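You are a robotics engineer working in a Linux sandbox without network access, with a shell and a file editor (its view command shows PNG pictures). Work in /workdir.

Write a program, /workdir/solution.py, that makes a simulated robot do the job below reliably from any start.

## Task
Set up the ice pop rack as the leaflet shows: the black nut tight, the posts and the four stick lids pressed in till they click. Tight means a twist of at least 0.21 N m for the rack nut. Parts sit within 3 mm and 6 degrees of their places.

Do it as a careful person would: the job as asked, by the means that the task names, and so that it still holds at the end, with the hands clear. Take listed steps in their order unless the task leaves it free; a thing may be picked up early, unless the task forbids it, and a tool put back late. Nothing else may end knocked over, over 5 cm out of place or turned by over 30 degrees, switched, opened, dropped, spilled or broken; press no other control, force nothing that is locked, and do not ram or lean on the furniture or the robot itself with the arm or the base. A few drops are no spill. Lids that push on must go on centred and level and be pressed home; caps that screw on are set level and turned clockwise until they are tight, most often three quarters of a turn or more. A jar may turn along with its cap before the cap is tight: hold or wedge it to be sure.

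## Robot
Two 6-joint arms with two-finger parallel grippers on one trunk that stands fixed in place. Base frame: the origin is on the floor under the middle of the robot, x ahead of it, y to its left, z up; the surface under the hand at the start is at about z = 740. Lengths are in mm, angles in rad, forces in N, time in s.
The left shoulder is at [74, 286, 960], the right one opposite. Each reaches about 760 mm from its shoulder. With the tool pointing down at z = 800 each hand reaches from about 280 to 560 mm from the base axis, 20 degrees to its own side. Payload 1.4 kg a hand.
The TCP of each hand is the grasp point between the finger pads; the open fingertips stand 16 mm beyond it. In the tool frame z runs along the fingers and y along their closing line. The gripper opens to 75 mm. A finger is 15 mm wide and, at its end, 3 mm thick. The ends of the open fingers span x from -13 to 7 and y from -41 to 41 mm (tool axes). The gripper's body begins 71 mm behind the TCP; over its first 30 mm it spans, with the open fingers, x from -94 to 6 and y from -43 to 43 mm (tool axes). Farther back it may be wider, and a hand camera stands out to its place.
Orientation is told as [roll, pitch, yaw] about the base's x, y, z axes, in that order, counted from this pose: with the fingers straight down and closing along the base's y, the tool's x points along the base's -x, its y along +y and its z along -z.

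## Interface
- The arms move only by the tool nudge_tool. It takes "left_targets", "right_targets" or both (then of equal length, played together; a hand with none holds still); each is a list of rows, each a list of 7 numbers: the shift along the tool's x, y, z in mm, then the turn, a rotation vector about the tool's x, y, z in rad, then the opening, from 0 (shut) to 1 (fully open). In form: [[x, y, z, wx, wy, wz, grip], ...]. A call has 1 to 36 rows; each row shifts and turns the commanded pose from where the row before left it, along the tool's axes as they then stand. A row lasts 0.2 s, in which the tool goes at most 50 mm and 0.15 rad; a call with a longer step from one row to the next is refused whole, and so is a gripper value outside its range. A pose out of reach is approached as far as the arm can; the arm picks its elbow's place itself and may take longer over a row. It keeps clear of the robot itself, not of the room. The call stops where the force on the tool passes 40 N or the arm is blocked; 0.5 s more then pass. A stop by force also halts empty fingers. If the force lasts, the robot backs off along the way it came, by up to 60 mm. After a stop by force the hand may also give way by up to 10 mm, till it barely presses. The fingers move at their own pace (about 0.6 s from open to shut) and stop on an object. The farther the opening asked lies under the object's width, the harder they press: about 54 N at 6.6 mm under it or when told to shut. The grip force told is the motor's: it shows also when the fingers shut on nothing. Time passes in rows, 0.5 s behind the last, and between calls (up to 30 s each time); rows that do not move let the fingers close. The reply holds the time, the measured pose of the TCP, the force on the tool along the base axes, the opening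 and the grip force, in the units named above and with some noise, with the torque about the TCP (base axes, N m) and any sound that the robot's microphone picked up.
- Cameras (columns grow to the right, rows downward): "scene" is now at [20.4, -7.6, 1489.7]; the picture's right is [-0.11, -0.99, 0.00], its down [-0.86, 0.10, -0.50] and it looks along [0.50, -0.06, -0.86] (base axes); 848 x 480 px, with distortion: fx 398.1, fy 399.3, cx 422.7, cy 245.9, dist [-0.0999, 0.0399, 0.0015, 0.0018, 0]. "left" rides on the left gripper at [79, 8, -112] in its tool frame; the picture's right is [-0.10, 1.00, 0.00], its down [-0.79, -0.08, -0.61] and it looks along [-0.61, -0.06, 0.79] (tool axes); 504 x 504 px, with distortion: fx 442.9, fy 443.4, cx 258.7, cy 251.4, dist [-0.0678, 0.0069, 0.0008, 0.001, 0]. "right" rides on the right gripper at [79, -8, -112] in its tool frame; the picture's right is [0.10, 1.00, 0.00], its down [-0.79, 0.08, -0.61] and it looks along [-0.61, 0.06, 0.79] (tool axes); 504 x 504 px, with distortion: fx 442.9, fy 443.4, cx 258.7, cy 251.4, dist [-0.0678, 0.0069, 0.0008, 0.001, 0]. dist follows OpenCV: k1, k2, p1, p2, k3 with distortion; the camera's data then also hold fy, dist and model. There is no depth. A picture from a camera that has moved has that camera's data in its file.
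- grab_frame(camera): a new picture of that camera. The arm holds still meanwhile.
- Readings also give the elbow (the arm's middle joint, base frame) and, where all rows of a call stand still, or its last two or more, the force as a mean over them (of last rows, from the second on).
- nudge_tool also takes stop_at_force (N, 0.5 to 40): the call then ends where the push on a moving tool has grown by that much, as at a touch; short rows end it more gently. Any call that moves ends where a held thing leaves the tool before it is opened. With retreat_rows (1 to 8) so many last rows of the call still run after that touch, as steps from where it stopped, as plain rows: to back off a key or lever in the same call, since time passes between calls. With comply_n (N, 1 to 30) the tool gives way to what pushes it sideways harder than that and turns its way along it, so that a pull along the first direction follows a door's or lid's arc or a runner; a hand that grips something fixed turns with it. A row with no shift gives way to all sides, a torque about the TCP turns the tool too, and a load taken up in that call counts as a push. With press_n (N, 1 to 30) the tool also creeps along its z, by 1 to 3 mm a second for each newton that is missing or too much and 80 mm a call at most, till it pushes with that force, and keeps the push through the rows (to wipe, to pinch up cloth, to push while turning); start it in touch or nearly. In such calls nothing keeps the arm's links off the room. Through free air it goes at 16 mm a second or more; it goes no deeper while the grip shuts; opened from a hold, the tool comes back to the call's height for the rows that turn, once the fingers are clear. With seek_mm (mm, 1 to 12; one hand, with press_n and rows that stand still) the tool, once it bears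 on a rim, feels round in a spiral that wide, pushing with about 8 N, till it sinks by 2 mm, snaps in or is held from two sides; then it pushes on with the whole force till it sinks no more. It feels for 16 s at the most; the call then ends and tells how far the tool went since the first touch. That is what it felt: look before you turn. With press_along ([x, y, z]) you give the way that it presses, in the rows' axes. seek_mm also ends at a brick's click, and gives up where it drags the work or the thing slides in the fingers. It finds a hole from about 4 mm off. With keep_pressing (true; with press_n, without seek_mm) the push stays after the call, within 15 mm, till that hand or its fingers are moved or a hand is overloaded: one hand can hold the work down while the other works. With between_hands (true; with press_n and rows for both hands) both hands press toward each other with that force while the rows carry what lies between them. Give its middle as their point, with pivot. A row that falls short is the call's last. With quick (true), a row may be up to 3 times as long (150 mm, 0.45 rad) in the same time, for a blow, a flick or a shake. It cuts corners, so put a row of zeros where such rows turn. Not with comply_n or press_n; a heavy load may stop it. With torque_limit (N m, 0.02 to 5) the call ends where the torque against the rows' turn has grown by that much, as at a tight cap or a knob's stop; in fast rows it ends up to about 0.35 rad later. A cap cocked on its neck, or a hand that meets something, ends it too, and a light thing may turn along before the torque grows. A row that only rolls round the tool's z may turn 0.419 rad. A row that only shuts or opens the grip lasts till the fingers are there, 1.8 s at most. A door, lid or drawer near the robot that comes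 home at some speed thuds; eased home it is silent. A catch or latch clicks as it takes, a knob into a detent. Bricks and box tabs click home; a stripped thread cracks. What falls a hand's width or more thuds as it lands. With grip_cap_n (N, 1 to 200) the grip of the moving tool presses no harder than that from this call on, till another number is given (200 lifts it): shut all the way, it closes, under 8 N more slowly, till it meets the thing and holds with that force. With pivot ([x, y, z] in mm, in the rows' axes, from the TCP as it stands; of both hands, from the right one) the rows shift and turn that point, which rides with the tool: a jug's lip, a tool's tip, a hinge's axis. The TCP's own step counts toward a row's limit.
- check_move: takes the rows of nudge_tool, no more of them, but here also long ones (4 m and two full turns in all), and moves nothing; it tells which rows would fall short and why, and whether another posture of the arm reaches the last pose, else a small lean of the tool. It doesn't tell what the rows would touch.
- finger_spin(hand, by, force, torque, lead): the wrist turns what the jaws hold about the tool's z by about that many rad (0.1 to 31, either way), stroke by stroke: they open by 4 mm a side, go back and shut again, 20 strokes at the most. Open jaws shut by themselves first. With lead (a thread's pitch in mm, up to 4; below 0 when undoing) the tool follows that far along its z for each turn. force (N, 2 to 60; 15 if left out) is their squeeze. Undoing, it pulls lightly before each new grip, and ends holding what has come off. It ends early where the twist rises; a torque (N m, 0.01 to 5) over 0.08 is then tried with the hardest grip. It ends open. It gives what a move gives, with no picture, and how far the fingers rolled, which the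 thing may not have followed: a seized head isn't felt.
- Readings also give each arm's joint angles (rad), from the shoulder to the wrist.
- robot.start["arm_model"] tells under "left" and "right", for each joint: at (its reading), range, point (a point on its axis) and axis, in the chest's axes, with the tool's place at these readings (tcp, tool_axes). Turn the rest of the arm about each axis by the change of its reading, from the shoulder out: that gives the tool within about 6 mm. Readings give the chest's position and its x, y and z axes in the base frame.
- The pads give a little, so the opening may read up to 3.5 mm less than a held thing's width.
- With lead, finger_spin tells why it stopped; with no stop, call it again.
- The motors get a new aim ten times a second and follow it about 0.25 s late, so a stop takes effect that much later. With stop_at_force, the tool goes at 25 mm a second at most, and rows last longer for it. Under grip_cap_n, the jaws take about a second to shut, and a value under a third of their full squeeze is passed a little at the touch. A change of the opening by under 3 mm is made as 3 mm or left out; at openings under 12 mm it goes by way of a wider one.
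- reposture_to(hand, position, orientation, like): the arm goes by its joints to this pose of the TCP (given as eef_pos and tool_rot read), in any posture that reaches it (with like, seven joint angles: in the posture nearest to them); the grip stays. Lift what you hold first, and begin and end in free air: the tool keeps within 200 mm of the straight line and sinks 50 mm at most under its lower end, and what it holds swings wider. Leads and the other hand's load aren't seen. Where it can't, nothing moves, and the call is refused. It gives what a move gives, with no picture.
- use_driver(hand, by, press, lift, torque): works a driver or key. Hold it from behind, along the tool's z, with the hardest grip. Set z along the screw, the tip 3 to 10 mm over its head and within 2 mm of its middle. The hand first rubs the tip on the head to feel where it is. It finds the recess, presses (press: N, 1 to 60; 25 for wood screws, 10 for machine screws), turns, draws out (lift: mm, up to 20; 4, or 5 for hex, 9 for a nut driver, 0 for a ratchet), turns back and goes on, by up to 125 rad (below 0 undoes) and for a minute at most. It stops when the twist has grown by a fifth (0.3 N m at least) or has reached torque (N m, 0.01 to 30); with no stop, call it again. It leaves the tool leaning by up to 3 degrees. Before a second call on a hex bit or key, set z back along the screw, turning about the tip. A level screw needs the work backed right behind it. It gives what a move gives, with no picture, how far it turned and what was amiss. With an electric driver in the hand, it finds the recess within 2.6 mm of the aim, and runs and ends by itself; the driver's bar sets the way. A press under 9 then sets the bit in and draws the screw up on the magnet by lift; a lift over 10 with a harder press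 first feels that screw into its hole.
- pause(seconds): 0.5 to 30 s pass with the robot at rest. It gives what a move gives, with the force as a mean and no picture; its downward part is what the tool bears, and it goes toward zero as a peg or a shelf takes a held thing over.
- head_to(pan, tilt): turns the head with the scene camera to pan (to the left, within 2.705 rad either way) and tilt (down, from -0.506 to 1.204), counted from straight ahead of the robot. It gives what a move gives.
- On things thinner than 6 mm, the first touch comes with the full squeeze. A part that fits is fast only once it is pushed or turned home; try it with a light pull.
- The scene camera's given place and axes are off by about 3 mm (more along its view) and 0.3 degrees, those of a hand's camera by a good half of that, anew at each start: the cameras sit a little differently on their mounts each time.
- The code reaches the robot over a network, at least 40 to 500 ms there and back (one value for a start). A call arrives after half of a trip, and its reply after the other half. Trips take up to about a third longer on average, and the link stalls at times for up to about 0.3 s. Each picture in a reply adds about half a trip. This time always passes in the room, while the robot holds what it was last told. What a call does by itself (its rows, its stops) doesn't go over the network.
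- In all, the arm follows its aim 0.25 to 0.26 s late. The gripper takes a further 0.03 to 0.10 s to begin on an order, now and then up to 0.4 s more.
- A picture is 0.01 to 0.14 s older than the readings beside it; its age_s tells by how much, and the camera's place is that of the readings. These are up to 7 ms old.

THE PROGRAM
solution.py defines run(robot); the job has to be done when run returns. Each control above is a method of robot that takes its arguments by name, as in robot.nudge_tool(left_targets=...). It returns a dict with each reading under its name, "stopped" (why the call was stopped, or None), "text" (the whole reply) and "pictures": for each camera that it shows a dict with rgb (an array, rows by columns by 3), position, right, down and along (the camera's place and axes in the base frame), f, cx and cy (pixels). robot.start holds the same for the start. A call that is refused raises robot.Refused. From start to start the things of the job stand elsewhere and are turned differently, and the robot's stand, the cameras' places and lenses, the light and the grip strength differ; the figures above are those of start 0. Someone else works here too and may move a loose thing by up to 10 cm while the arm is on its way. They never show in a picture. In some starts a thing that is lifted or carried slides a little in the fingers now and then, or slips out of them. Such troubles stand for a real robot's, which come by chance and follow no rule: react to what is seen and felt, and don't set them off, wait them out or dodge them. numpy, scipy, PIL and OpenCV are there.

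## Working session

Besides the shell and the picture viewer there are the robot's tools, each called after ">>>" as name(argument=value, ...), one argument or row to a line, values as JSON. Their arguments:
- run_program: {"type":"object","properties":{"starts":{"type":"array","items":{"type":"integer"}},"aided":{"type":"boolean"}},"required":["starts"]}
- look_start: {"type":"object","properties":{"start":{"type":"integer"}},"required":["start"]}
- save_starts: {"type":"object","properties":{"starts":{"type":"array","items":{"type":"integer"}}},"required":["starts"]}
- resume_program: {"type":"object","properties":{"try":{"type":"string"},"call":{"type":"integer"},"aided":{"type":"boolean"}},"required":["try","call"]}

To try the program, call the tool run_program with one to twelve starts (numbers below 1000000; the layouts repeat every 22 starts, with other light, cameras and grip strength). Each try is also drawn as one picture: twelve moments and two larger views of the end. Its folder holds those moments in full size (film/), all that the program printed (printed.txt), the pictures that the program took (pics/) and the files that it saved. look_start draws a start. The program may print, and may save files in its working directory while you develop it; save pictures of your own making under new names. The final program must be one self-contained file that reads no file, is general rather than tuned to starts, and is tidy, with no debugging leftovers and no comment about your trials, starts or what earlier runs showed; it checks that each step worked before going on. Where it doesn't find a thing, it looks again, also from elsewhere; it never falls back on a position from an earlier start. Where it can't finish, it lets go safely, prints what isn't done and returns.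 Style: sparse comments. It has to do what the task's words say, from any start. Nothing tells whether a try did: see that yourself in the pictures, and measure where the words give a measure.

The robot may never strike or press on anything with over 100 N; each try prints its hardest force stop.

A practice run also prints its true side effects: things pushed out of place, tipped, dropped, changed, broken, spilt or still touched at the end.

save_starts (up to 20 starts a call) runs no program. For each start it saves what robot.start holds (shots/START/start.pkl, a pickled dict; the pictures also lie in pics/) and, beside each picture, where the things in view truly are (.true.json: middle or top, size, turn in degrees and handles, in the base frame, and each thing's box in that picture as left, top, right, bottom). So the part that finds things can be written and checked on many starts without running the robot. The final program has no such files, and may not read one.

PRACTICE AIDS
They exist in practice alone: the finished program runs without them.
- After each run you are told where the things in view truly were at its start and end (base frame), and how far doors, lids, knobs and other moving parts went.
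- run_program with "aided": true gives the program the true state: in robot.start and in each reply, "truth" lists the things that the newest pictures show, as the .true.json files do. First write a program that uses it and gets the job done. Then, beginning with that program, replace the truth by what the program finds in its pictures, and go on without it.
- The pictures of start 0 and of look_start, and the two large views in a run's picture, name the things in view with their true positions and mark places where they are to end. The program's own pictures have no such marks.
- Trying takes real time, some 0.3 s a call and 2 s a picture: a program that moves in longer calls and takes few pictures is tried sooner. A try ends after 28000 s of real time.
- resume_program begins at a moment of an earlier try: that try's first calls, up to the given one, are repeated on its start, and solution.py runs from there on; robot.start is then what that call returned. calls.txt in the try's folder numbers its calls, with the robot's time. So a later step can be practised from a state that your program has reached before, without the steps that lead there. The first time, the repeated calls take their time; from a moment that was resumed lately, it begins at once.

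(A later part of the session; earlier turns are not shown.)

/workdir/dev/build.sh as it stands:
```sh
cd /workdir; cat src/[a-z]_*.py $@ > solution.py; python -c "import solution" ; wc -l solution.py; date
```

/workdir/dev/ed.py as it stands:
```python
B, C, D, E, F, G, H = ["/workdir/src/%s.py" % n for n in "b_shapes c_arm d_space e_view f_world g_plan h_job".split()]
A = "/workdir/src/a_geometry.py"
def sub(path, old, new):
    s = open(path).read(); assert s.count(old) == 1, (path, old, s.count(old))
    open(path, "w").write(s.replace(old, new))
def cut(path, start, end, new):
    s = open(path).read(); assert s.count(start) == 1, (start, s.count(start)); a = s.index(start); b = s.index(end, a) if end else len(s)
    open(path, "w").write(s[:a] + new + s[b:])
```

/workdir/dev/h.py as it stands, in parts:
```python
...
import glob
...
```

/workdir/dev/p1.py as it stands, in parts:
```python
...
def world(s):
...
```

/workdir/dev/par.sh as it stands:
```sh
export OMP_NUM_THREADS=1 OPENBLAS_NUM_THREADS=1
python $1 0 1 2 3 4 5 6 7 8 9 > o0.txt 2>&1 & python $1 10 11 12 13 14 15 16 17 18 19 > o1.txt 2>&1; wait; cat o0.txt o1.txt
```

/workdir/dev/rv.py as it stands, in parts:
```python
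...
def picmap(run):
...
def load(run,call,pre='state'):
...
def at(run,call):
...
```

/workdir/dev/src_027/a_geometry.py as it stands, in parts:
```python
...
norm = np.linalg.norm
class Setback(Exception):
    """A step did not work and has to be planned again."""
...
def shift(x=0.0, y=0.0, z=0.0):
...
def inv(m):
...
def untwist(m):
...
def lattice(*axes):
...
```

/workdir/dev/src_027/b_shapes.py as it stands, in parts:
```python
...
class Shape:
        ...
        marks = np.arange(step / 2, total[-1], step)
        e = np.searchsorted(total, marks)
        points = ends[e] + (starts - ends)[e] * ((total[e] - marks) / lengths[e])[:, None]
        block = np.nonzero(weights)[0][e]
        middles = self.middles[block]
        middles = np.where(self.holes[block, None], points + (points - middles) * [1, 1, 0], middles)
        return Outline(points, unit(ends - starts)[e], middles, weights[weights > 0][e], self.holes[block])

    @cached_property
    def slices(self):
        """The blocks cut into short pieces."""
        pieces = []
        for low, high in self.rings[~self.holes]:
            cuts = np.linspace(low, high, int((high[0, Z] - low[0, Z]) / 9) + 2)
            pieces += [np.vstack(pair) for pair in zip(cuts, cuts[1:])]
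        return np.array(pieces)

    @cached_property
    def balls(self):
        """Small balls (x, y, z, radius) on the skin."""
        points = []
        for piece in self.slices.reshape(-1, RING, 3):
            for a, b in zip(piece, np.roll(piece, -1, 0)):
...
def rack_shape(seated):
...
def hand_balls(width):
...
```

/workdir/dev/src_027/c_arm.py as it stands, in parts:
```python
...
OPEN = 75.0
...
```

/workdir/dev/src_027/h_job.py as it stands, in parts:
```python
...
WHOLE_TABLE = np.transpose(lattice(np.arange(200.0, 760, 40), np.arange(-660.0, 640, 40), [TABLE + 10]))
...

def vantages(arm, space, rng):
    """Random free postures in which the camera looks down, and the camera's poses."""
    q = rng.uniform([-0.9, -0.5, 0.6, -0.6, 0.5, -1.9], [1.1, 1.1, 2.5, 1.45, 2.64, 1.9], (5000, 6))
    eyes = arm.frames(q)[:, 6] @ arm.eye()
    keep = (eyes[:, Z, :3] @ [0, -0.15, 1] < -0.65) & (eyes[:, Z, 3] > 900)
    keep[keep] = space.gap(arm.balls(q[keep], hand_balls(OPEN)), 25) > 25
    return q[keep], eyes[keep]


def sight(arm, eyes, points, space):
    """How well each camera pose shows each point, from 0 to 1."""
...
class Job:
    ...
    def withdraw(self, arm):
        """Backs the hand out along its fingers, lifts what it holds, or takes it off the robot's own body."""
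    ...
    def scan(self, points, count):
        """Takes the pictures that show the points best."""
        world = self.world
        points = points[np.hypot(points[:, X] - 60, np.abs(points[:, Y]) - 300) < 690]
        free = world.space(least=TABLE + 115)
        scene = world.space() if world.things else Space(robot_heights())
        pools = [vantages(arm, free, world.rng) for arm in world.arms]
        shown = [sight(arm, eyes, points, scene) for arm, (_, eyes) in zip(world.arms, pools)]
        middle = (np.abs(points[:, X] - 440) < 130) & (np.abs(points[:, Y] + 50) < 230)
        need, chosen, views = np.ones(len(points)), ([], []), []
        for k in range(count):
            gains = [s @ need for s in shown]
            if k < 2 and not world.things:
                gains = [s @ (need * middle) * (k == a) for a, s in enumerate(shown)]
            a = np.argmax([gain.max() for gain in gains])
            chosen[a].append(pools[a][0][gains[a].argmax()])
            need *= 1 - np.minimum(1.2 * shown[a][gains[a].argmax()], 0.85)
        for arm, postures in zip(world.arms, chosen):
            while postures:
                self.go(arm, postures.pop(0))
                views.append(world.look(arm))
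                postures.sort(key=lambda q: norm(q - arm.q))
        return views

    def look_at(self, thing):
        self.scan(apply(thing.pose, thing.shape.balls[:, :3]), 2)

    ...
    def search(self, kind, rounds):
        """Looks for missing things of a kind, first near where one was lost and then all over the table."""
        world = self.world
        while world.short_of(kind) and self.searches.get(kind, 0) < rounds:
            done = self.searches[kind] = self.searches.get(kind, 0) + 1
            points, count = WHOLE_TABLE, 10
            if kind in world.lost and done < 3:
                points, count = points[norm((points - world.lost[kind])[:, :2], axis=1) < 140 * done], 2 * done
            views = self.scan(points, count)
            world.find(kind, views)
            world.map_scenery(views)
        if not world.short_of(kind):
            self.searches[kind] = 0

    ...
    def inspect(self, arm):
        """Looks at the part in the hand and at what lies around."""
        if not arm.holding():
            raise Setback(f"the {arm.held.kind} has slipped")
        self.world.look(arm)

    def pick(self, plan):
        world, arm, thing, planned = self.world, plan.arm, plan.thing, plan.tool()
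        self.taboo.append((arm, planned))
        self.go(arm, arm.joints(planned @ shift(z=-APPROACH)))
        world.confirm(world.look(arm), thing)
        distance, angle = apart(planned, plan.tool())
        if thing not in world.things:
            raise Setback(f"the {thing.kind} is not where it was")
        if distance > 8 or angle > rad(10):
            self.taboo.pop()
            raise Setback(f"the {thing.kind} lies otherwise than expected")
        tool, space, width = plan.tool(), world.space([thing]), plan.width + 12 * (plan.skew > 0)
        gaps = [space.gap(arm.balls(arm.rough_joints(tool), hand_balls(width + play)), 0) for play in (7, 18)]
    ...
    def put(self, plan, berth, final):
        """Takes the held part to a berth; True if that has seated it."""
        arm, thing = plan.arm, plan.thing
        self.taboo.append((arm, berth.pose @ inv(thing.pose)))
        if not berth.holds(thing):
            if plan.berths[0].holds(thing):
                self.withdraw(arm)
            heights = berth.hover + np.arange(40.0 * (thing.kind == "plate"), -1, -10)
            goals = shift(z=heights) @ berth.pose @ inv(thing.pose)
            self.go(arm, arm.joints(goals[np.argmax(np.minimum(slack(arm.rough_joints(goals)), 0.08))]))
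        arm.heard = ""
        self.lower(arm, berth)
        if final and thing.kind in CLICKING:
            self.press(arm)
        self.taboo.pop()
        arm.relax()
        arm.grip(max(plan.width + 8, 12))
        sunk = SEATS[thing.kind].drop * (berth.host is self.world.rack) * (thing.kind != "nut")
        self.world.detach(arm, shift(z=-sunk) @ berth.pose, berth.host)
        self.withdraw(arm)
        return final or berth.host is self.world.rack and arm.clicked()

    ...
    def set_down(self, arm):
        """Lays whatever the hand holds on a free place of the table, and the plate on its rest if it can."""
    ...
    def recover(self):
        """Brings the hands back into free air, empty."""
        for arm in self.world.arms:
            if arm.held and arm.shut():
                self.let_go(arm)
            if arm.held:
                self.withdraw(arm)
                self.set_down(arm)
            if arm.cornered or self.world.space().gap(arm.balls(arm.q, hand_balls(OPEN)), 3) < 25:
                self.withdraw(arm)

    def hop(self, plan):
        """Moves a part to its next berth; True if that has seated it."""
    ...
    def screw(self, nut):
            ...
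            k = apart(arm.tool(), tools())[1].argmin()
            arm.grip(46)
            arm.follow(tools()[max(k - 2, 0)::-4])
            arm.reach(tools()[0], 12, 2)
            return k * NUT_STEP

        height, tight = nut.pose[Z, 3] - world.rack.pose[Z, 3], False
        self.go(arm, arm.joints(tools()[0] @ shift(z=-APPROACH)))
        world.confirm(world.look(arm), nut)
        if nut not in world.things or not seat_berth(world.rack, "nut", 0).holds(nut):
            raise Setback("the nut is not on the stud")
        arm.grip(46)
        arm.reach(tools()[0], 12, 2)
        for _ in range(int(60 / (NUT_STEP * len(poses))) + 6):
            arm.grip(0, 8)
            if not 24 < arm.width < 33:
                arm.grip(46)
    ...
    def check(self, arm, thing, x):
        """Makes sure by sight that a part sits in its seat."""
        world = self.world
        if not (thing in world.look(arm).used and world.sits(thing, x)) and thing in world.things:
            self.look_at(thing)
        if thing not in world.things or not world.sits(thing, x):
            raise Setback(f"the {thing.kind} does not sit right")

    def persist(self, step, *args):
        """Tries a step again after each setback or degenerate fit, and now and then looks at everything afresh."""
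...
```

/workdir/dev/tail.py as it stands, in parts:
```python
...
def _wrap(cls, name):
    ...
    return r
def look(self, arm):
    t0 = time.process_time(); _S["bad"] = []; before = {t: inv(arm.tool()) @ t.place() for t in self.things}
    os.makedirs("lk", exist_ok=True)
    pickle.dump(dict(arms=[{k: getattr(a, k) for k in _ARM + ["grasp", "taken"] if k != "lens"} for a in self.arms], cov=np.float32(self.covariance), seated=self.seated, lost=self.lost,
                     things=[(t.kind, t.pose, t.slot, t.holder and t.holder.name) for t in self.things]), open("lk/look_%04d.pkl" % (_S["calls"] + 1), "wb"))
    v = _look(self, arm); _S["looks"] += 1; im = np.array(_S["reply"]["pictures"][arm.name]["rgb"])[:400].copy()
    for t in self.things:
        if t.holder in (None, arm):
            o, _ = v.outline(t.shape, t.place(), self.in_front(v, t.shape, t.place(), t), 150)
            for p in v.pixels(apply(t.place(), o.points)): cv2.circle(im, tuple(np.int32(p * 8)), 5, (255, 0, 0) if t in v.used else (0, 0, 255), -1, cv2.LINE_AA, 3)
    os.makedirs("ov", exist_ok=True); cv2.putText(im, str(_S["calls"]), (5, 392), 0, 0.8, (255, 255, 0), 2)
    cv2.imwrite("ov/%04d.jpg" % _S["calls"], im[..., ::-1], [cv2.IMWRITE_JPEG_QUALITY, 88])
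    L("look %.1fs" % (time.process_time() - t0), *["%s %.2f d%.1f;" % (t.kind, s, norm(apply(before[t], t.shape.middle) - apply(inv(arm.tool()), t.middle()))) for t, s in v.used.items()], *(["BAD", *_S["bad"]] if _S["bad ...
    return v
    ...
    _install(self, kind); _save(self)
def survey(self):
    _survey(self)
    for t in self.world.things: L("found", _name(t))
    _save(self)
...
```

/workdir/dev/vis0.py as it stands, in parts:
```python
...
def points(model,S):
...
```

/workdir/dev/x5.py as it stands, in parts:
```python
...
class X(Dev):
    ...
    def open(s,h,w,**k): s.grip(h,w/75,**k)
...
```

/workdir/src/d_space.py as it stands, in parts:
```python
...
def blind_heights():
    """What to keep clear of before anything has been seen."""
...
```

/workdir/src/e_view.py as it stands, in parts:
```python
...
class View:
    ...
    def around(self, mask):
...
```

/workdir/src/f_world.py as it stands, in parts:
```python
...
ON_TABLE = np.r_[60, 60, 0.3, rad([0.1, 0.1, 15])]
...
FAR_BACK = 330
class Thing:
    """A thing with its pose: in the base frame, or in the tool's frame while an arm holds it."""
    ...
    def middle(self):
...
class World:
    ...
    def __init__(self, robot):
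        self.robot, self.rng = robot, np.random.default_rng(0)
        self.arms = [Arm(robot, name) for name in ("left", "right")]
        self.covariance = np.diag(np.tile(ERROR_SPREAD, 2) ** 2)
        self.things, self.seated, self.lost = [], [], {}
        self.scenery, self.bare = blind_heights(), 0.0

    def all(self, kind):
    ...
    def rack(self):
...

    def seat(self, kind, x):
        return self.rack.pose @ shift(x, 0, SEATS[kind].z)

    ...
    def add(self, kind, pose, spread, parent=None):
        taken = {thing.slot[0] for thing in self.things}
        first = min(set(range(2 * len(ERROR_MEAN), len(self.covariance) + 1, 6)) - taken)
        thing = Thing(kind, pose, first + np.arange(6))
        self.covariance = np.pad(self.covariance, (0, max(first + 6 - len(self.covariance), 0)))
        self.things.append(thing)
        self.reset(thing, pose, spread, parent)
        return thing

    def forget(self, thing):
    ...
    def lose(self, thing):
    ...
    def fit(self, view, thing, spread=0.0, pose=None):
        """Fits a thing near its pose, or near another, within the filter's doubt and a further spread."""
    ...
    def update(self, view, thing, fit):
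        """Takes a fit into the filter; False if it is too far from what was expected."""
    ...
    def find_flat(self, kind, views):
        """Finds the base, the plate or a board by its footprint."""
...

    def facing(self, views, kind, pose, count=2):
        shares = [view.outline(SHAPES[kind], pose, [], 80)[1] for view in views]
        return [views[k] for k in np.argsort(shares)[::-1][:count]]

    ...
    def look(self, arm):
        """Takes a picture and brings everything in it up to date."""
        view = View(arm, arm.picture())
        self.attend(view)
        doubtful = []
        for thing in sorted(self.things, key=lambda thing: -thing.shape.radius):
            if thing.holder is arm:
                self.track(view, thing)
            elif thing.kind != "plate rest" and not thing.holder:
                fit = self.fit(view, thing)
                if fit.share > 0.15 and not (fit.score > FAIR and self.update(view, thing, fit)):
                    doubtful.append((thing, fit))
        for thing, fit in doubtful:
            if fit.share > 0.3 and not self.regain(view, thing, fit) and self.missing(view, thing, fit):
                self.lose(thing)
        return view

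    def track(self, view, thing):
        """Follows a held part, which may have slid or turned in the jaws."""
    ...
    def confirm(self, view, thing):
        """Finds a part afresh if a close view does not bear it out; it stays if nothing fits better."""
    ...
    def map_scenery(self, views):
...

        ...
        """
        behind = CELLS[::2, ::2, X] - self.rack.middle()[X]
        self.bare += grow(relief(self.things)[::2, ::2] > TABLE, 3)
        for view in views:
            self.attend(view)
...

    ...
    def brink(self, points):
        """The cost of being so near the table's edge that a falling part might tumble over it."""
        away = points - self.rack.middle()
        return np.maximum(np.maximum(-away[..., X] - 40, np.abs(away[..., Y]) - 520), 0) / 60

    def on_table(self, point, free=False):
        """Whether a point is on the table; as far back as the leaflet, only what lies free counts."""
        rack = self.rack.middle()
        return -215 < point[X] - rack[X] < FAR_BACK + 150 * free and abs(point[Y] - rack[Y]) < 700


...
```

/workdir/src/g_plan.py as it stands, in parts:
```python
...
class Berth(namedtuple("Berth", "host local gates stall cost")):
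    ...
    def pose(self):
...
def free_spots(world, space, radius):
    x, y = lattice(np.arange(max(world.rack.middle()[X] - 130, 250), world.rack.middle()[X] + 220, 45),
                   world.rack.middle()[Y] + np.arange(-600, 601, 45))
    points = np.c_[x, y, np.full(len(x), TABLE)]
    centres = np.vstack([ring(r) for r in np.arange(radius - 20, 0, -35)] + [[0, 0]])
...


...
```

```bash
cd /workdir/dev; cat > e41.py <<'EOF'
from ed import *
sub(F, """        self.scenery, self.bare = blind_heights(), 0.0
""", """        self.scenery, self.bare, self.astray = blind_heights(), 0.0, False
""")
sub(F, """    def seat(self, kind, x):
""", """    @cached_property
    def origin(self):
        \"\"\"Where the rack first stood; the table's extent is reckoned from there.\"\"\"
        return self.rack.middle()

    def seat(self, kind, x):
""")
sub(F, """        thing = Thing(kind, pose, first + np.arange(6))
""", """        thing = Thing(kind, pose, first + np.arange(6))
        if kind == "base":
            thing.shape = rack_shape(self.seated)
""")
sub(F, """    def facing(self, views, kind, pose, count=2):
""", """    def find_rack(self, views):
        \"\"\"Finds the rack afresh; it stays where it was if nothing is found.\"\"\"
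        old, self.astray = self.rack, False
        self.forget(old)
        if not self.find_flat("base", views):
            self.add("base", old.pose, ON_TABLE)

    def facing(self, views, kind, pose, count=2):
""")
sub(F, """                self.lose(thing)
        return view
""", """                self.lose(thing)
            self.astray |= thing.kind == "base" and fit.score < 0.15 and thing not in view.used
        return view
""")
sub(F, "CELLS[::2, ::2, X] - self.rack.middle()[X]", "CELLS[::2, ::2, X] - self.origin[X]")
sub(F, "away = points - self.rack.middle()", "away = points - self.origin")
sub(F, """        rack = self.rack.middle()
        return -215 < point[X] - rack[X] < FAR_BACK + 150 * free and abs(point[Y] - rack[Y]) < 700
""", """        x, y, _ = point - self.origin
        return -215 < x < FAR_BACK + 150 * free and abs(y) < 700
""")
sub(G, """    x, y = lattice(np.arange(max(world.rack.middle()[X] - 130, 250), world.rack.middle()[X] + 220, 45),
                   world.rack.middle()[Y] + np.arange(-600, 601, 45))
""", """    x, y, _ = world.origin
    x, y = lattice(np.arange(max(x - 130, 250), x + 220, 45), y + np.arange(-600, 601, 45))
""")
sub(H, """        shown = [sight(arm, eyes, points, scene) for arm, (_, eyes) in zip(world.arms, pools)]
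""", """        shown = [sight(arm, eyes, points, scene) * (not arm.held) for arm, (_, eyes) in zip(world.arms, pools)]
""")
sub(H, """    def look_at(self, thing):
""", """    def look(self, arm):
        view = self.world.look(arm)
        if self.world.astray:
            raise Setback("the rack has moved")
        return view

    def look_at(self, thing):
""")
sub(H, """    def survey(self):
""", """    def relocate(self):
        \"\"\"Finds the rack again if it is no longer where it was.\"\"\"
        if self.world.astray:
            self.world.find_rack(self.scan(around(self.world.rack.middle(), 300), 8))

    def survey(self):
""")
sub(H, """                points, count = points[norm((points - world.lost[kind])[:, :2], axis=1) < 140 * done], 2 * done
""", """                points, count = around(world.lost[kind], 140 * done), 2 * done
""")
sub(H, """def vantages(arm, space, rng):
""", """def around(point, radius):
    return WHOLE_TABLE[norm((WHOLE_TABLE - point)[:, :2], axis=1) < radius]


def vantages(arm, space, rng):
""")
sub(H, """            raise Setback(f"the {arm.held.kind} has slipped")
        self.world.look(arm)
""", """            raise Setback(f"the {arm.held.kind} has slipped")
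        self.look(arm)
""")
sub(H, "world.confirm(world.look(arm), thing)", "world.confirm(self.look(arm), thing)")
sub(H, "world.confirm(world.look(arm), nut)", "world.confirm(self.look(arm), nut)")
sub(H, "thing in world.look(arm).used", "thing in self.look(arm).used")
sub(H, """                self.withdraw(arm)
                self.set_down(arm)
""", """                self.withdraw(arm)
                self.relocate()
                self.set_down(arm)
""")
sub(H, """hand_balls(OPEN)), 3) < 25:
                self.withdraw(arm)
""", """hand_balls(OPEN)), 3) < 25:
                self.withdraw(arm)
        self.relocate()
""")
EOF
python e41.py; cd ..; sh dev/build.sh dev/tail.py; sed -n 1,130p runs/027_start113/log.txt | cut -c1-200
```

```text
2591 solution.py
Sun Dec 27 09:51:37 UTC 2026
  0   0.0  J.survey
  0   0.0    J.scan (462, 3) 12
  1   2.8      - r 9 at [ 204.5 -483.   979.4] lag [0.3 0.3 0.3] [ 0.  -0.1 -0.2] F [-0.5 -0.5 -0.2] Tz 0.01 w 75.0  
  2   7.7      - l 20 at [ 407.7   96.4 1078.2] lag [-0.3 -0.5  0.7] [-0.1  0.1 -0.1] F [-0.3  0.5 -0.1] Tz -0.02 w 75.0  
  3   7.7      look 0.2s
  4  11.1      - l 10 at [ 422.8  193.5 1084.5] lag [ 0.1 -1.3  0.7] [ 0.3 -0.3 -0.3] F [ 0.5 -1.1  0.2] Tz 0.05 w 75.0  
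  5  11.1      look 0.1s
  6  13.6      - l 7 at [ 387.   400.9 1050.6] lag [ 0.6  0.3 -1.1] [-0.2 -0.1  0.1] F [0.2 0.  0.4] Tz 0.00 w 75.0  
  7  13.6      look 0.1s
  8  20.8      - l 29 at [ 330.3  205.  1161.7] lag [-0.1 -0.7 -0.4] [-0.   0.1  0.2] F [ 0.8 -0.2  1.8] Tz 0.06 w 75.0  
  9  20.8      look 0.1s
 10  23.4      - l 7 at [ 242.6  105.7 1274.2] lag [-0.5 -0.5  0.8] [-0.5  0.1 -0.1] F [-1.7 -0.5 -1.3] Tz -0.01 w 75.0  
 11  23.4      look 0.1s
 12  27.6      - l 15 at [204.8 479.6 981.3] lag [-0.1  3.1 -1.6] [0.1 0.1 0.2] F [ 0.3 -0.3 -0.7] Tz 0.03 w 75.0  
 13  30.5      - r 11 at [ 375.6 -170.5  969.9] lag [0.3 0.  0.2] [ 0.2  0.1 -0.1] F [-0.5  0.1 -0.7] Tz -0.01 w 75.0  
 14  30.5      look 0.1s
 15  34.0      - r 11 at [ 385.3 -433.8 1098.7] lag [-0.1  0.1 -0.3] [ 0.3  0.1 -0. ] F [ 1.  -1.1  1.6] Tz -0.05 w 75.0  
 16  34.0      look 0.1s
 17  38.9      - r 18 at [ 178.5  128.1 1082. ] lag [-0.9  1.1  1.7] [-0.1 -0.1 -0. ] F [-0.9 -1.2 -0.5] Tz 0.02 w 75.0  
 18  38.9      look 0.1s
 19  44.2      - r 21 at [ 238.3 -147.2 1114.9] lag [ 0.1 -0.7  0.3] [-0.3 -0.1  0. ] F [0.6 1.  1.2] Tz 0.02 w 75.0  
 20  44.2      look 0.1s
 21  47.1      - r 8 at [ 358.6 -194.3 1193.9] lag [-0.1 -0.6  0.8] [-0.1 -0.1  0.1] F [0.6 1.9 0.5] Tz -0.04 w 75.0  
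 22  47.1      look 0.1s
 23  49.9      - r 8 at [ 289.2 -402.  1095.5] lag [ 2.2 -1.   1. ] [0.1 0.  0.2] F [-0.2  0.6  0.3] Tz 0.01 w 75.0  
 24  49.9      look 0.1s
 25  53.3      - r 11 at [ 216.4 -447.4 1095.7] lag [ 0.5 -0.3 -0.2] [ 0.3 -0.  -0.1] F [-0.5  1.2 -1.7] Tz 0.02 w 75.0  
 26  53.3      look 0.1s
 26  53.3  found base[360.7 -49.8 793.1] l0
 26  53.3  found mold board[384.8 314.7 754.8] l0
 26  53.3  found lid board[ 365.7 -364.7  773. ] l0
 26  53.3  found plate[468.  -73.7 756.5] l0
 26  53.3  found plate rest[468.  -73.7 747. ] l0
 26  53.3  found nut[220.8 273.1 751.3] l0
 26  53.3  found round mold[442.3 161.9 783.7] l0
 26  53.3  found round mold[259.4 129.  783.6] l0
 26  53.3  found flat mold[246.6 -96.4 785.2] l0
 26  53.3  found flat mold[482.6 373.  791.5] l0
 26  53.3  found round lid[ 379.2 -269.8  763.1] l99
 26  53.3  found round lid[ 557.1 -302.6  764.9] l110
 26  53.3  found flat lid[ 288.6 -484.1  763.2] l106
 26  53.3  found flat lid[ 261.6 -171.8  759.5] l108
 26  53.3  found post[305.  319.9 793.4] l0
 26  53.3  found post[308.3 369.8 793.4] l0
 26  53.3  STATE [] cpu 21
 26  53.3  J.make_room
 26  53.3    J.pick flat lid[ 261.6 -171.8  759.5] l108 left w10 pitch100 skew0 cost9.1
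 27  79.6      - r 16 at [ 195.2 -487.   981.7] lag [ 0.9 -1.1 -0.5] [ 0.3  0.1 -0.3] F [ 0.1 -0.5  1. ] Tz 0.06 w 75.0  
 28  85.8      - l 27 at [ 272.5 -171.3  832.2] lag [1.3 0.8 1.3] [ 0.2 -0.1  0.2] F [ 1.  -2.6 -0.6] Tz -0.01 w 75.0  
 29  85.8      look 0.5s base 0.69 d5.2; plate 0.57 d5.4; flat mold 0.63 d5.4; flat lid 0.80 d6.1;
 30  88.0      - l 1 at [ 269.2 -171.9  829.1] lag [ 0.8  1.4 -0.1] [ 0.1 -0.1  0.2] F [-0.6  3.1 -0.3] Tz 0.01 w 24.4 grip_c=200  
 31  89.3      - l 3 at [ 275.2 -172.1  833.1] lag [0.4 2.2 0.2] [ 0.4 -0.1 -0.1] F [-1.7  2.7  0.5] Tz 0.01 w 24.4  
 32  91.3      - l 6 at [ 280.  -169.5  795.2] lag [ 0.3 -0.2 -1. ] [ 0.1 -0.  -0.2] F [ 0.7 -1.7 -0.2] Tz 0.00 w 24.4  
 33  92.3      - l 1 at [ 281.  -173.2  794.1] lag [-0.6  1.  -1.4] [ 0.   0.2 -0.1] F [-1.2  2.8  0.1] Tz -0.01 w 24.4  
 34  93.2      - l 1 at [ 279.1 -170.6  793. ] lag [ 0.2 -0.4 -0.4] [-0.1  0.1 -0.1] F [ 1.3 -3.7 -0.2] Tz -0.01 w 24.4  
 35  94.2      - l 1 at [ 281.  -173.8  795.1] lag [-0.8  1.3 -1.8] [ 0.2  0.  -0. ] F [-0.4 -1.1 -0.2] Tz 0.01 w 24.4  
 36  96.2      - l 6 at [ 281.1 -171.2  772.6] lag [ 0.5  0.2 -0.3] [ 0.2 -0.1 -0.1] F [-1.4  2.6  0.1] Tz 0.00 w 24.4 stop_a=10  
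 37  97.3      - l 1 at [ 281.  -172.   772.8] lag [ 0.6  1.  -0.6] [ 0.4 -0.1 -0.1] F [ 0.3 -1.7  1.6] Tz 0.01 w 9.0 grip_c=200  
 38  98.9      - l 4 at [ 279.4 -171.2  795.1] lag [0.8 0.6 1. ] [0.1 0.  0.1] F [ 1.8 -2.6 -0.5] Tz 0.00 w 9.0 held [ 261.  -171.   781.8]  
 39  98.9      look 0.9s base 0.53 d1.6; flat mold 0.56 d1.4; flat lid 0.85 d1.3; round lid 0.81 d1.7;
 39  98.9    J.put flat lid[ 261.2 -169.9  780.9] l105 left w10 pitch100 skew0 cost9.1 table[430.1 475.1 758.4] l107 False
 40 107.2      - l 31 at [447.  467.6 799.5] lag [-0.8 -1.9 -5.4] [-0.5  0.4 -0.1] F [-0.6 -1.1  9.6] Tz 0.01 w 9.1 held [430.9 477.2 784.5]  
 40 107.2      J.lower left table[430.1 475.1 758.4] l107
 41 107.2          tracked [0.7 0.2 3.2] [ -1.1 -23.1  -0.3]
 41 107.2        look 1.0s flat lid 0.91 d11.5;
 41 107.2        !! SETBACK the flat lid has turned in the hand
 42 111.0    - l 8 at [447.4 466.5 884.1] lag [ 0.5 -0.3  0.6] [-0.1 -0.2 -0.1] F [ 0.3  0.1 -0.1] Tz 0.00 w 9.0 held [434.1 474.3 858.3]  
 43 111.0      regained mold board [ 1.5 32.6  0. ] was 0.09
 43 111.0    W.lose flat mold[482.2 372.8 791.6] l0
 43 111.0    look 1.5s flat lid 0.78 d0.1; mold board 0.70 d32.2; BAD flat mold 0.01/0.73
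 43 111.0    J.put flat lid[434.4 474.6 858.1] l130 left w10 pitch100 skew0 cost9.1 table[295.1 475.1 758.4] l107 False
 44 114.8      - l 6 at [315.4 461.4 796.7] lag [0.6 1.5 0.7] [ 0.4 -0.1 -0. ] F [-1.8 -0.8  0.1] Tz -0.04 w 9.0 held [294.5 473.5 778.8]  
 44 114.8      J.lower left table[295.1 475.1 758.4] l107
 45 114.8        W.lose post[308.  369.7 793.4] l0
 45 114.8        look 0.8s mold board 0.61 d2.3; flat lid 0.81 d0.1; BAD post 0.31/0.46
 46 117.5        - l 4 at [316.5 463.2 784.4] lag [-0.2  0.7  0.1] [ 0.3 -0.1 -0. ] F [-1.2  0.8  0.3] Tz 0.01 w 9.0 held [295.5 475.4 766.7]  
 47 119.2        - l 5 at [315.7 463.7 776.1] lag [ 0.1 -0.2 -1.7] [ 0.  -0.2 -0.1] F [-0.4 -1.2  3.3] Tz 0.03 w 9.0 held [294.7 476.  758.3] stop_a=10  
 48 120.2      - l 1 at [315.4 464.4 776.8] lag [ 0.1 -0.1 -0.5] [ 0.2 -0.2 -0.1] F [-1.   0.3  0.5] Tz -0.01 w 9.0 held [294.4 476.6 759.1]  
 49 121.5      - l 1 at [315.5 464.2 776.8] lag [-0.   0.1 -0.5] [ 0.2 -0.2 -0.1] F [-0.6 -0.1  0.7] Tz 0.02 w 18.1 held [294.5 476.4 759.1] grip_c=200  
 50 123.4      - l 6 at [328.4 459.4 834.2] lag [ 0.6 -0.7  0.7] [ 0.1 -0.3  0.1] F [ 0.7 -0.4 -0.9] Tz -0.02 w 18.1  
 50 123.4  J.install post
 50 123.4    J.scan (40, 3) 2
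 51 132.4      - l 7 at [432.1 344.5 968.9] lag [-0.9  1.8  2. ] [ 0.1 -0.2 -0.1] F [-0.3  0.9 -1.1] Tz 0.00 w 74.8  
 52 132.4      look 0.3s mold board 0.74 d2.0;
 53 135.6      - l 9 at [511.2 381.4 918. ] lag [-0.7 -0.8 -0.5] [-0.2  0.2 -0.3] F [-0.9  0.5 -0.2] Tz 0.02 w 74.8  
 54 135.6      look 0.3s mold board 0.66 d0.7; flat lid 0.87 d1.5;
 54 135.6      identified flat mold[497.4 478.5 751.9] l85 [27.1 95.8  9.2]
 54 135.6    J.scan (37, 3) 2
 55 141.3      - l 18 at [198.7 314.4 998. ] lag [-0.7 -1.1 -1.6] [-0.4 -0.3  0.3] F [ 0.4 -0.3 -0.1] Tz 0.00 w 74.8  
 56 141.3        regained post [ 0.2 22.1  0.1] was 0.08
 56 141.3      look 0.3s mold board 0.74 d1.4; flat mold 0.82 d1.4; flat lid 0.82 d1.8; nut 0.87 d1.8; post 0.63 d22.8;
 57 143.9      - l 6 at [206.  296.2 994.6] lag [-0.4 -0.2 -0.7] [ 0.1 -0.2  0.1] F [-0.4 -0.2 -1.1] Tz -0.01 w 74.8  
 58 143.9      look 0.3s mold board 0.78 d0.9; flat mold 0.83 d1.7; flat lid 0.87 d1.3; post 0.59 d0.7; nut 0.86 d0.5;
 58 143.9    J.pick post[304.1 392.4 793.4] l0 left w18 pitch30 skew0 cost2.7
 59 152.9      - l 9 at [296.6 357.  871.9] lag [-0.2  0.3 -0. ] [ 0.1 -0.3  0.3] F [-0.1 -0.1 -0.2] Tz 0.02 w 74.8  
 60 152.9      look 0.2s mold board 0.83 d0.8; flat mold 0.80 d0.8; flat lid 0.80 d0.7; post 0.61 d0.8; post 0.70 d1.3;
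 61 154.9      - l 1 at [295.6 357.4 870.9] lag [ 0.7 -0.2  1. ] [ 0.1 -0.2  0.1] F [0.7 0.  0.3] Tz -0.01 w 32.1 grip_c=200  
 62 156.8      - l 6 at [300.6 376.4 838.3] lag [ 0.3 -0.  -0.6] [-0.  -0.1  0.1] F [0.  0.2 0.1] Tz 0.00 w 32.1  
 63 157.8      - l 1 at [300.5 376.4 837.6] lag [-0.   0.2 -1.4] [-0.2 -0.2  0.2] F [-0.1 -0.4  0.9] Tz -0.03 w 32.1  
 64 159.8      - l 6 at [302.1 387.3 819.2] lag [ 0. -1. -1.] [ 0.1 -0.2 -0.1] F [-0.4  0.2 -0.4] Tz 0.00 w 32.1 stop_a=10  
 65 160.9      - l 1 at [302.2 387.3 819. ] lag [-0.1 -0.9 -0.8] [-0.  -0.1 -0.1] F [-0.6  0.   1.7] Tz -0.03 w 16.5 grip_c=200  
 66 162.5      - l 4 at [301.4 386.8 842.1] lag [0.8 0.7 0.6] [-0.1 -0.5  0.2] F [-0.8  0.7 -0.7] Tz 0.02 w 16.5 held [302.5 391.8 772.3]  
 67 162.5      look 1.0s mold board 0.83 d0.6; flat mold 0.84 d0.9; flat lid 0.84 d0.7; post 0.66 d0.7; post 0.69 d0.6;
 67 162.5    J.put post[302.7 392.9 816.2] l1 left w18 pitch30 skew0 cost2.7 base[ 361.6 -191.6  752.6] l0 True
 68 169.3      - l 23 at [ 357.8 -186.3  846.9] lag [-0.3 -1.7 -0. ] [-0.1 -0.1 -0.3] F [-0.1  0.   1.1] Tz 0.03 w 16.5 held [ 361.9 -189.7  777.2]  
 68 169.3      J.lower left base[ 361.6 -191.6  752.6] l0
 69 169.3        W.lose plate[468.5 -73.4 756.5] l0
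 69 169.3        look 1.4s lid board 0.77 d2.0; round lid 0.81 d2.5; round lid 0.84 d2.9; post 0.63 d0.1; BAD plate 0.11/0.35
 70 172.6        - l 4 at [ 357.3 -187.6  833. ] lag [-0.1 -1.8  0.2] [-0.2 -0.2 -0.3] F [-1.9  2.9 -0.2] Tz 0.01 w 16.5 held [ 361.3 -190.9  763.3]  
 71 174.2        - l 4 at [ 357.6 -187.3  824.4] lag [-0.3 -2.4 -0.5] [-0.4 -0.3 -0.3] F [ 0.6 -0.6 -0.6] Tz 0.00 w 16.5 held [ 361.5 -190.6  754.8] stop_a=10  
 72 175.6        - l 3 at [ 357.  -188.2  821.3] lag [ 0.3 -1.5  0.1] [-0.4 -0.3 -0.3] F [-0.4  0.8 -1.5] Tz 0.00 w 16.5 held [ 361.  -191.5  751.6] stop_a=10  
 72 175.6      J.press left
 73 177.6        - l 6 at [ 350.8 -177.7  811.8] lag [-0.6  0.  -0.6] [ 0.  -0.1 -0.1] F [-0.1 -1.7  0.4] Tz 0.00 w 16.5 held [ 352.7 -177.8  741.9]  
 74 178.5        - l 1 at [ 350.4 -179.1  812.5] lag [ 0.4 -0.4 -0.6] [-0.2 -0.2 -0.2] F [-1.1  3.1 -0.3] Tz 0.02 w 16.5 held [ 352.3 -179.2  742.6]  
 74 178.5        !! SETBACK the post does not click
 75 180.9    - l 8 at [ 351.1 -179.6  902.1] lag [-0.8 -1.3  0.4] [ 0.  -0.2 -0.3] F [-1.4  2.5 -1.1] Tz 0.02 w 16.5 held [ 352.9 -180.1  832.2]  
 76 180.9    look 1.0s lid board 0.71 d1.0; round lid 0.80 d0.9; round lid 0.80 d0.7; post 0.71 d0.4;
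 76 180.9    J.put post[ 354.4 -181.9  876.4] l3 left w18 pitch30 skew0 cost2.7 base[ 361.5 -191.4  752.5] l0 True
 77 184.7      - l 8 at [ 360.6 -184.2  845.6] lag [ 0.3 -1.5  1.5] [-0.3 -0.5 -0.3] F [-2.1  2.2 -0.6] Tz 0.00 w 16.5 held [ 360.6 -189.6  775.7]  
 77 184.7      J.lower left base[ 361.5 -191.4  752.5] l0
 78 184.7        look 1.0s lid board 0.83 d1.9; round lid 0.77 d2.0; post 0.60 d0.2;
 79 187.6        - l 4 at [ 360.1 -185.9  835.4] lag [ 0.9 -1.9 -0.6] [-0.3 -0.5 -0.3] F [-0.2 -1.2 -0.8] Tz 0.01 w 16.5 held [ 360.5 -191.4  765.6]  
 80 188.5        - l 1 at [ 360.6 -186.1  833.3] lag [ 1.1 -1.9 -0.2] [-0.1 -0.6 -0.2] F [-0.9  1.  -1. ] Tz 0.00 w 16.5 held [ 361.1 -191.7  763.5]  
 81 190.0        - l 4 at [ 360.5 -186.2  823.3] lag [ 1.5 -1.6  0.3] [-0.3 -0.4 -0.3] F [-0.4 -0.7 -0.4] Tz 0.00 w 16.5 held [ 361.4 -191.4  753.5] stop_a=10  
 81 190.0      J.press left
 82 191.8        - l 5 at [ 355.6 -177.3  815.7] lag [ 0.8 -1.  -1. ] [-0.2 -0.3 -0.1] F [-1.1  0.6 -0.3] Tz 0.01 w 16.5 held [ 354.8 -179.5  745.7]  
 83 193.5        - l 5 at [ 351.5 -169.8  809.8] lag [-1.4  2.4 -4.2] [ 0.8  0.2 -0.1] F [-1.6  1.8 -1. ] Tz 0.01 w 16.5 held [ 349.4 -169.6  739.8]  
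 84 194.9        - l 3 at [ 351.7 -172.1  810.8] lag [ 1.1  0.4 -1.5] [ 0.  -0.4 -0.1] F [ 2.  -2.6  1.9] Tz 0.01 w 16.5 held [ 349.7 -172.1  740.8]  
 84 194.9        !! SETBACK the post does not click
 85 197.1    - l 7 at [ 355.3 -176.   895.5] lag [-2.5  2.  -5.5] [0.8 0.2 0.1] F [-1.2  2.4 -1.1] Tz -0.01 w 16.5 held [ 354.3 -177.1  825.5]  
```

```bash
cd /workdir; cat > /tmp/astray.py <<'EOF'
import sys; sys.path.insert(0,'/workdir/dev')
from rv import *
import rv, functools
rv.picmap=functools.cache(rv.picmap)
for run in sys.argv[1:]:
    low=[]; n=0
    for c in sorted(picmap(run))[12:]:
        w,v=at(run,c)
        f=w.fit(v,w.rack)
        if f.share>0.15:
            n+=1
            if f.score<0.35: low.append('%d:%.2f/%.2f'%(c,f.score,f.share))
    print(run,n,len(low),low[:25],flush=True)
EOF
export OMP_NUM_THREADS=1 OPENBLAS_NUM_THREADS=1
(python /tmp/astray.py 027_start114 027_start103 027_start110 027_start111 > /tmp/a0.txt 2>&1 &  python /tmp/astray.py 027_start113 027_start112 027_start115 027_start116 027_start100 > /tmp/a1.txt 2>&1; wait); cat /tmp/a0.txt /tmp/a1.txt
```

```text
027_start114 82 1 ['410:0.32/0.20']
027_start103 46 0 []
027_start110 43 0 []
027_start111 33 0 []
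027_start113 130 38 ['69:0.01/0.19', '78:0.02/0.21', '86:0.00/0.19', '88:0.01/0.22', '103:0.00/0.26', '106:0.02/0.41', '108:0.01/0.50', '110:0.00/0.22', '113:0.00/0.16', '115:0.01/0.62', '117:0.00/0.94', '120:0.01/0.96', '123:0.08/0.72', '130:0.13/0.90', '144:0.01/0.32', '147:0.00/0.46', '149:0.03/0.33', '152:0.02/0.60', '154:0.06/0.33', '157:0.01/0.72', '159:0.00/0.67', '164:0.02/0.36', '167:0.00/0.99', '175:0.03/0.73', '177:0.00/0.34']
027_start112 37 0 []
027_start115 36 1 ['138:0.08/0.42']
027_start116 37 0 []
027_start100 43 0 []
```

```bash
cd /workdir; grep -n "J.scan" runs/02[137]_*/log.txt | awk '$NF>=8' | grep -v " 0.0 " | cut -c1-120 | head -50; grep -n "J.scan" runs/027_start113/log.txt | head -30; ls runs/027_start113/state*
```

```text
runs/021_start29/log.txt:76: 52 122.2    J.scan (462, 3) 10
runs/021_start29/log.txt:777:642 1261.5    J.scan (462, 3) 12
runs/021_start29/log.txt:827:685 1330.4    J.scan (462, 3) 10
runs/021_start29/log.txt:844:699 1356.2    J.scan (462, 3) 10
runs/023_start76/log.txt:462:369 703.8    J.scan (462, 3) 12
runs/023_start78/log.txt:737:581 1120.4    J.scan (462, 3) 12
runs/027_start100/log.txt:561:447 897.1    J.scan (462, 3) 12
runs/027_start105/log.txt:79: 51 140.1    J.scan (462, 3) 10
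runs/027_start110/log.txt:406:317 632.4    J.scan (462, 3) 12
runs/027_start110/log.txt:553:419 834.4    J.scan (462, 3) 12
runs/027_start113/log.txt:239:164 406.3    J.scan (462, 3) 10
runs/027_start113/log.txt:262:186 468.2    J.scan (462, 3) 10
runs/027_start113/log.txt:294:211 572.6    J.scan (462, 3) 12
runs/027_start113/log.txt:348:236 628.4    J.scan (462, 3) 10
runs/027_start113/log.txt:371:258 712.9    J.scan (462, 3) 10
runs/027_start113/log.txt:750:571 1318.9    J.scan (462, 3) 10
runs/027_start113/log.txt:772:592 1370.2    J.scan (462, 3) 10
runs/027_start113/log.txt:795:614 1446.0    J.scan (462, 3) 10
runs/027_start113/log.txt:840:651 1549.2    J.scan (462, 3) 10
runs/027_start113/log.txt:862:672 1601.5    J.scan (462, 3) 10
runs/027_start113/log.txt:933:730 1773.6    J.scan (462, 3) 12
runs/027_start113/log.txt:1005:768 1889.6    J.scan (462, 3) 12
runs/027_start113/log.txt:1069:806 1998.7    J.scan (462, 3) 10
runs/027_start113/log.txt:1092:827 2056.7    J.scan (462, 3) 10
runs/027_start113/log.txt:1137:864 2175.2    J.scan (462, 3) 10
runs/027_start113/log.txt:1166:885 2229.4    J.scan (462, 3) 12
runs/027_start114/log.txt:67: 45 110.4    J.scan (462, 3) 10
runs/027_start114/log.txt:91: 67 162.6    J.scan (462, 3) 10
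runs/027_start114/log.txt:392:330 670.2    J.scan (462, 3) 10
runs/027_start114/log.txt:416:351 715.3    J.scan (462, 3) 10
runs/027_start114/log.txt:439:373 773.8    J.scan (462, 3) 10
runs/027_start114/log.txt:487:410 888.7    J.scan (462, 3) 12
runs/027_start114/log.txt:564:457 1003.7    J.scan (462, 3) 12
runs/027_start114/log.txt:616:482 1052.4    J.scan (462, 3) 12
runs/027_start114/log.txt:674:512 1143.8    J.scan (462, 3) 12
runs/027_start114/log.txt:716:538 1199.8    J.scan (462, 3) 10
2:  0   0.0    J.scan (462, 3) 12
82: 50 123.4    J.scan (40, 3) 2
88: 54 135.6    J.scan (37, 3) 2
155:100 223.5    J.scan (37, 3) 2
162:106 243.5    J.scan (37, 3) 2
168:110 260.0    J.scan (39, 3) 2
176:115 271.7    J.scan (239, 3) 2
215:144 347.3    J.scan (39, 3) 2
222:149 361.9    J.scan (41, 3) 2
228:154 376.2    J.scan (136, 3) 4
239:164 406.3    J.scan (462, 3) 10
262:186 468.2    J.scan (462, 3) 10
294:211 572.6    J.scan (462, 3) 12
348:236 628.4    J.scan (462, 3) 10
371:258 712.9    J.scan (462, 3) 10
420:296 851.5    J.scan (40, 3) 2
525:391 1004.6    J.scan (239, 3) 2
607:454 1123.2    J.scan (40, 3) 2
750:571 1318.9    J.scan (462, 3) 10
772:592 1370.2    J.scan (462, 3) 10
795:614 1446.0    J.scan (462, 3) 10
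826:639 1528.5    J.scan (14, 3) 2
831:643 1538.5    J.scan (49, 3) 4
840:651 1549.2    J.scan (462, 3) 10
862:672 1601.5    J.scan (462, 3) 10
893:697 1693.3    J.scan (18, 3) 2
898:701 1706.3    J.scan (72, 3) 4
933:730 1773.6    J.scan (462, 3) 12
981:755 1829.2    J.scan (18, 3) 2
987:760 1873.0    J.scan (72, 3) 4
runs/027_start113/state_0026.pkl
runs/027_start113/state_0236.pkl
runs/027_start113/state_0419.pkl
runs/027_start113/state_0547.pkl
runs/027_start113/state_0571.pkl
runs/027_start113/state_0755.pkl
runs/027_start113/state_0793.pkl
runs/027_start113/state_0911.pkl
```

```bash
cd /workdir; cat > /tmp/fr.py <<'EOF'
import sys; sys.path.insert(0,'/workdir/dev')
from rv import *
import rv, functools
rv.picmap=functools.cache(rv.picmap)
for run,c0,move in (('021_start29',642,1),('021_start29',685,1),('023_start76',369,1),('023_start78',581,1),('027_start100',447,1),('027_start110',317,1),('027_start110',419,1),('027_start113',164,0),('027_start113',211,0),('027_start114',410,1)):
    cs=[c for c in sorted(picmap(run)) if c>c0][:8]
    job=load(run,cs[0],'lk/look'); w=job.world
    views=[view(job,run,c) for c in cs]
    old=w.rack.pose.copy(); w.rack.pose=shift(60*move,130*move)@old
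    t0=time.time(); w.find_rack(views)
    d=untwist(inv(old)@w.rack.pose)
    print(run,c0,len(w.seated),d[:3],np.degrees(d[3:]),[round(v.used[w.rack],2) for v in views if w.rack in v.used],'%.1fs'%(time.time()-t0),flush=True)
EOF
python /tmp/fr.py
```

```text
021_start29 642 11 [-1.23 -0.56 -0.13] [-0.01  0.01  0.04] [np.float64(0.74), np.float64(0.8), np.float64(0.78)] 3.8s
021_start29 685 11 [-1.48  1.92 -0.14] [ 0.02 -0.    0.38] [np.float64(0.72), np.float64(0.81), np.float64(0.75)] 3.3s
023_start76 369 9 [-129.72   60.6     0.05] [0. 0. 0.] [] 3.2s
023_start78 581 10 [ 0.34 -1.67 -0.04] [0.01 0.01 0.04] [np.float64(0.73), np.float64(0.79)] 3.8s
027_start100 447 9 [-0.46 -0.49 -0.01] [ 0.06 -0.01  0.13] [np.float64(0.7), np.float64(0.55), np.float64(0.78)] 3.7s
027_start110 317 8 [-130.17   59.64   -0.05] [0. 0. 0.] [] 3.4s
027_start110 419 9 [0.34 0.62 0.1 ] [-0.06 -0.    0.13] [np.float64(0.71), np.float64(0.76)] 3.9s
027_start113 164 0 [-152.06   84.43    0.04] [ 0.01 -0.02  2.03] [np.float64(0.8), np.float64(0.65)] 3.2s
027_start113 211 0 [-0.  0.  0.] [0. 0. 0.] [] 2.8s
027_start114 410 4 [-130.33   59.29    0.21] [0. 0. 0.] [] 3.1s
```

```bash
cd /workdir/dev; python - <<'EOF'
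from ed import *
sub(F, """        if kind == "base":
            leads = [(*lead, view)""", """        if not self.things:
            leads = [(*lead, view)""")
EOF
sed -i 's/if c>c0\]\[:8\]/if c>c0][:10]/' /tmp/fr.py; python /tmp/fr.py
```

```text
021_start29 642 11 [-1.26 -0.62 -0.12] [-0.01  0.    0.05] [np.float64(0.74), np.float64(0.8), np.float64(0.78)] 1.6s
021_start29 685 11 [-1.33  1.53 -0.14] [0.02 0.   0.4 ] [np.float64(0.72), np.float64(0.81), np.float64(0.75), np.float64(0.67), np.float64(0.68)] 1.4s
023_start76 369 9 [0.99 0.72 0.09] [ 0.09 -0.01 -0.1 ] [np.float64(0.76), np.float64(0.82), np.float64(0.8), np.float64(0.57)] 1.7s
023_start78 581 10 [ 0.52 -1.39 -0.02] [0.01 0.02 0.05] [np.float64(0.73), np.float64(0.79), np.float64(0.52)] 1.8s
027_start100 447 9 [-0.19 -0.36 -0.02] [ 0.07 -0.01  0.11] [np.float64(0.7), np.float64(0.55), np.float64(0.78), np.float64(0.84)] 1.7s
027_start110 317 8 [0.63 0.47 0.03] [-0.07 -0.02  0.09] [np.float64(0.6), np.float64(0.74)] 1.5s
027_start110 419 9 [0.62 0.58 0.15] [-0.07  0.    0.18] [np.float64(0.71), np.float64(0.76), np.float64(0.81)] 1.5s
027_start113 164 0 [-151.8    83.32    0.06] [ 0.01 -0.01  2.29] [np.float64(0.81), np.float64(0.64), np.float64(0.75)] 1.0s
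027_start113 211 0 [-153.62   83.9     0.02] [ 0.02 -0.02  2.49] [np.float64(0.6), np.float64(0.67)] 1.0s
027_start114 410 4 [-0.77 -0.78  0.15] [0.07 0.08 0.  ] [np.float64(0.8), np.float64(0.75), np.float64(0.69)] 1.5s
```

```bash
cd /workdir; cat > /tmp/mk113.py <<'EOF'
import pickle
r='/workdir/runs/027_start113/'
st=pickle.load(open(r+'state_0026.pkl','rb')); lk=pickle.load(open(r+'lk/look_0060.pkl','rb'))
for a,b in zip(st['arms'],lk['arms']):
    b={k:v for k,v in b.items() if k not in('grasp','taken')}; a.update(b)
import numpy as np
st['cov']=np.float64(lk['cov']); st['lost']=lk['lost']; st['things']=[t[:3] for t in lk['things']]
pickle.dump(st,open('/workdir/dev/st113_0059.pkl','wb'))
EOF
python /tmp/mk113.py; cat > dev/t113.py <<'EOF'
RESUME = "/workdir/dev/st113_0059.pkl"
_wrap(Job, "relocate")
def resumed(job):
    for kind in ("post", "post", "plate"): job.persist(job.install, kind)
EOF
sh dev/build.sh dev/tail.py dev/t113.py; sed -n 57,62p runs/027_start113/calls.txt | cut -c1-150; cd dev; (sh par.sh v5.py > /tmp/v5.txt; sh par.sh m1.py > /tmp/m1.txt) > /dev/null 2>&1 &
```

```text
2595 solution.py
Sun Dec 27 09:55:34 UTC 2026
57 143.9 s nudge_tool
58 144.1 s grab_frame
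59 152.9 s nudge_tool
60 153.2 s grab_frame
61 154.9 s nudge_tool
62 156.8 s nudge_tool
```

>>> resume_program(
  try="027_start113",
  call=59,
)

```text
start 113: the program ran to its end; ended at 529 s after 191 calls; force stops 0; side effects: none; picture: runs/028_start113/film.png
truly, at the start (base frame, mm): mold plate middle [477.0, -75.0, 756.0], turned -89.0 degrees; round pop mold middle [452.0, 160.0, 784.0], turned -85.0 degrees; round pop mold middle [269.0, 128.0, 784.0], turned 107.0 degrees; flat pop mold middle [493.0, 371.0, 792.0], turned -103.0 degrees; flat pop mold middle [256.0, -96.0, 784.0], turned -115.0 degrees; rack post middle [318.0, 369.0, 793.0], turned -94.0 degrees; rack post middle [315.0, 319.0, 793.0], turned -94.0 degrees; rack nut middle [231.0, 273.0, 751.0], turned 13.0 degrees; round stick lid middle [389.0, -271.0, 761.0], turned -140.0 degrees; round stick lid middle [567.0, -304.0, 763.0], turned -55.0 degrees; flat stick lid middle [298.0, -486.0, 758.0], turned -170.0 degrees; flat stick lid middle [270.0, -172.0, 758.0], turned 178.0 degrees; lid board middle [375.0, -365.0, 773.0], turned -90.0 degrees; mold board middle [395.0, 313.0, 755.0], turned -94.0 degrees; rack base middle [370.0, -50.0, 793.0], turned -90.0 degrees; plate rest middle [477.0, -75.0, 747.0], turned -89.0 degrees
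truly, at the end (base frame, mm): mold plate middle [454.0, 101.0, 831.0], turned -88.0 degrees; round pop mold middle [416.0, 538.0, 784.0], turned -108.0 degrees; round pop mold middle [269.0, 128.0, 784.0], turned 107.0 degrees; flat pop mold middle [508.0, 476.0, 752.0], turned -106.0 degrees; flat pop mold middle [256.0, -96.0, 784.0], turned -115.0 degrees; rack post middle [448.0, 243.0, 794.0], turned -119.0 degrees; rack post middle [459.0, -41.0, 794.0], turned -170.0 degrees; rack nut middle [231.0, 273.0, 751.0], turned 13.0 degrees; round stick lid middle [389.0, -271.0, 761.0], turned -140.0 degrees; round stick lid middle [567.0, -304.0, 763.0], turned -55.0 degrees; flat stick lid middle [298.0, -486.0, 758.0], turned -170.0 degrees; flat stick lid middle [305.0, 474.0, 758.0], turned 150.0 degrees; lid board middle [375.0, -365.0, 773.0], turned -90.0 degrees; mold board middle [396.0, 344.0, 755.0], turned -88.0 degrees
```

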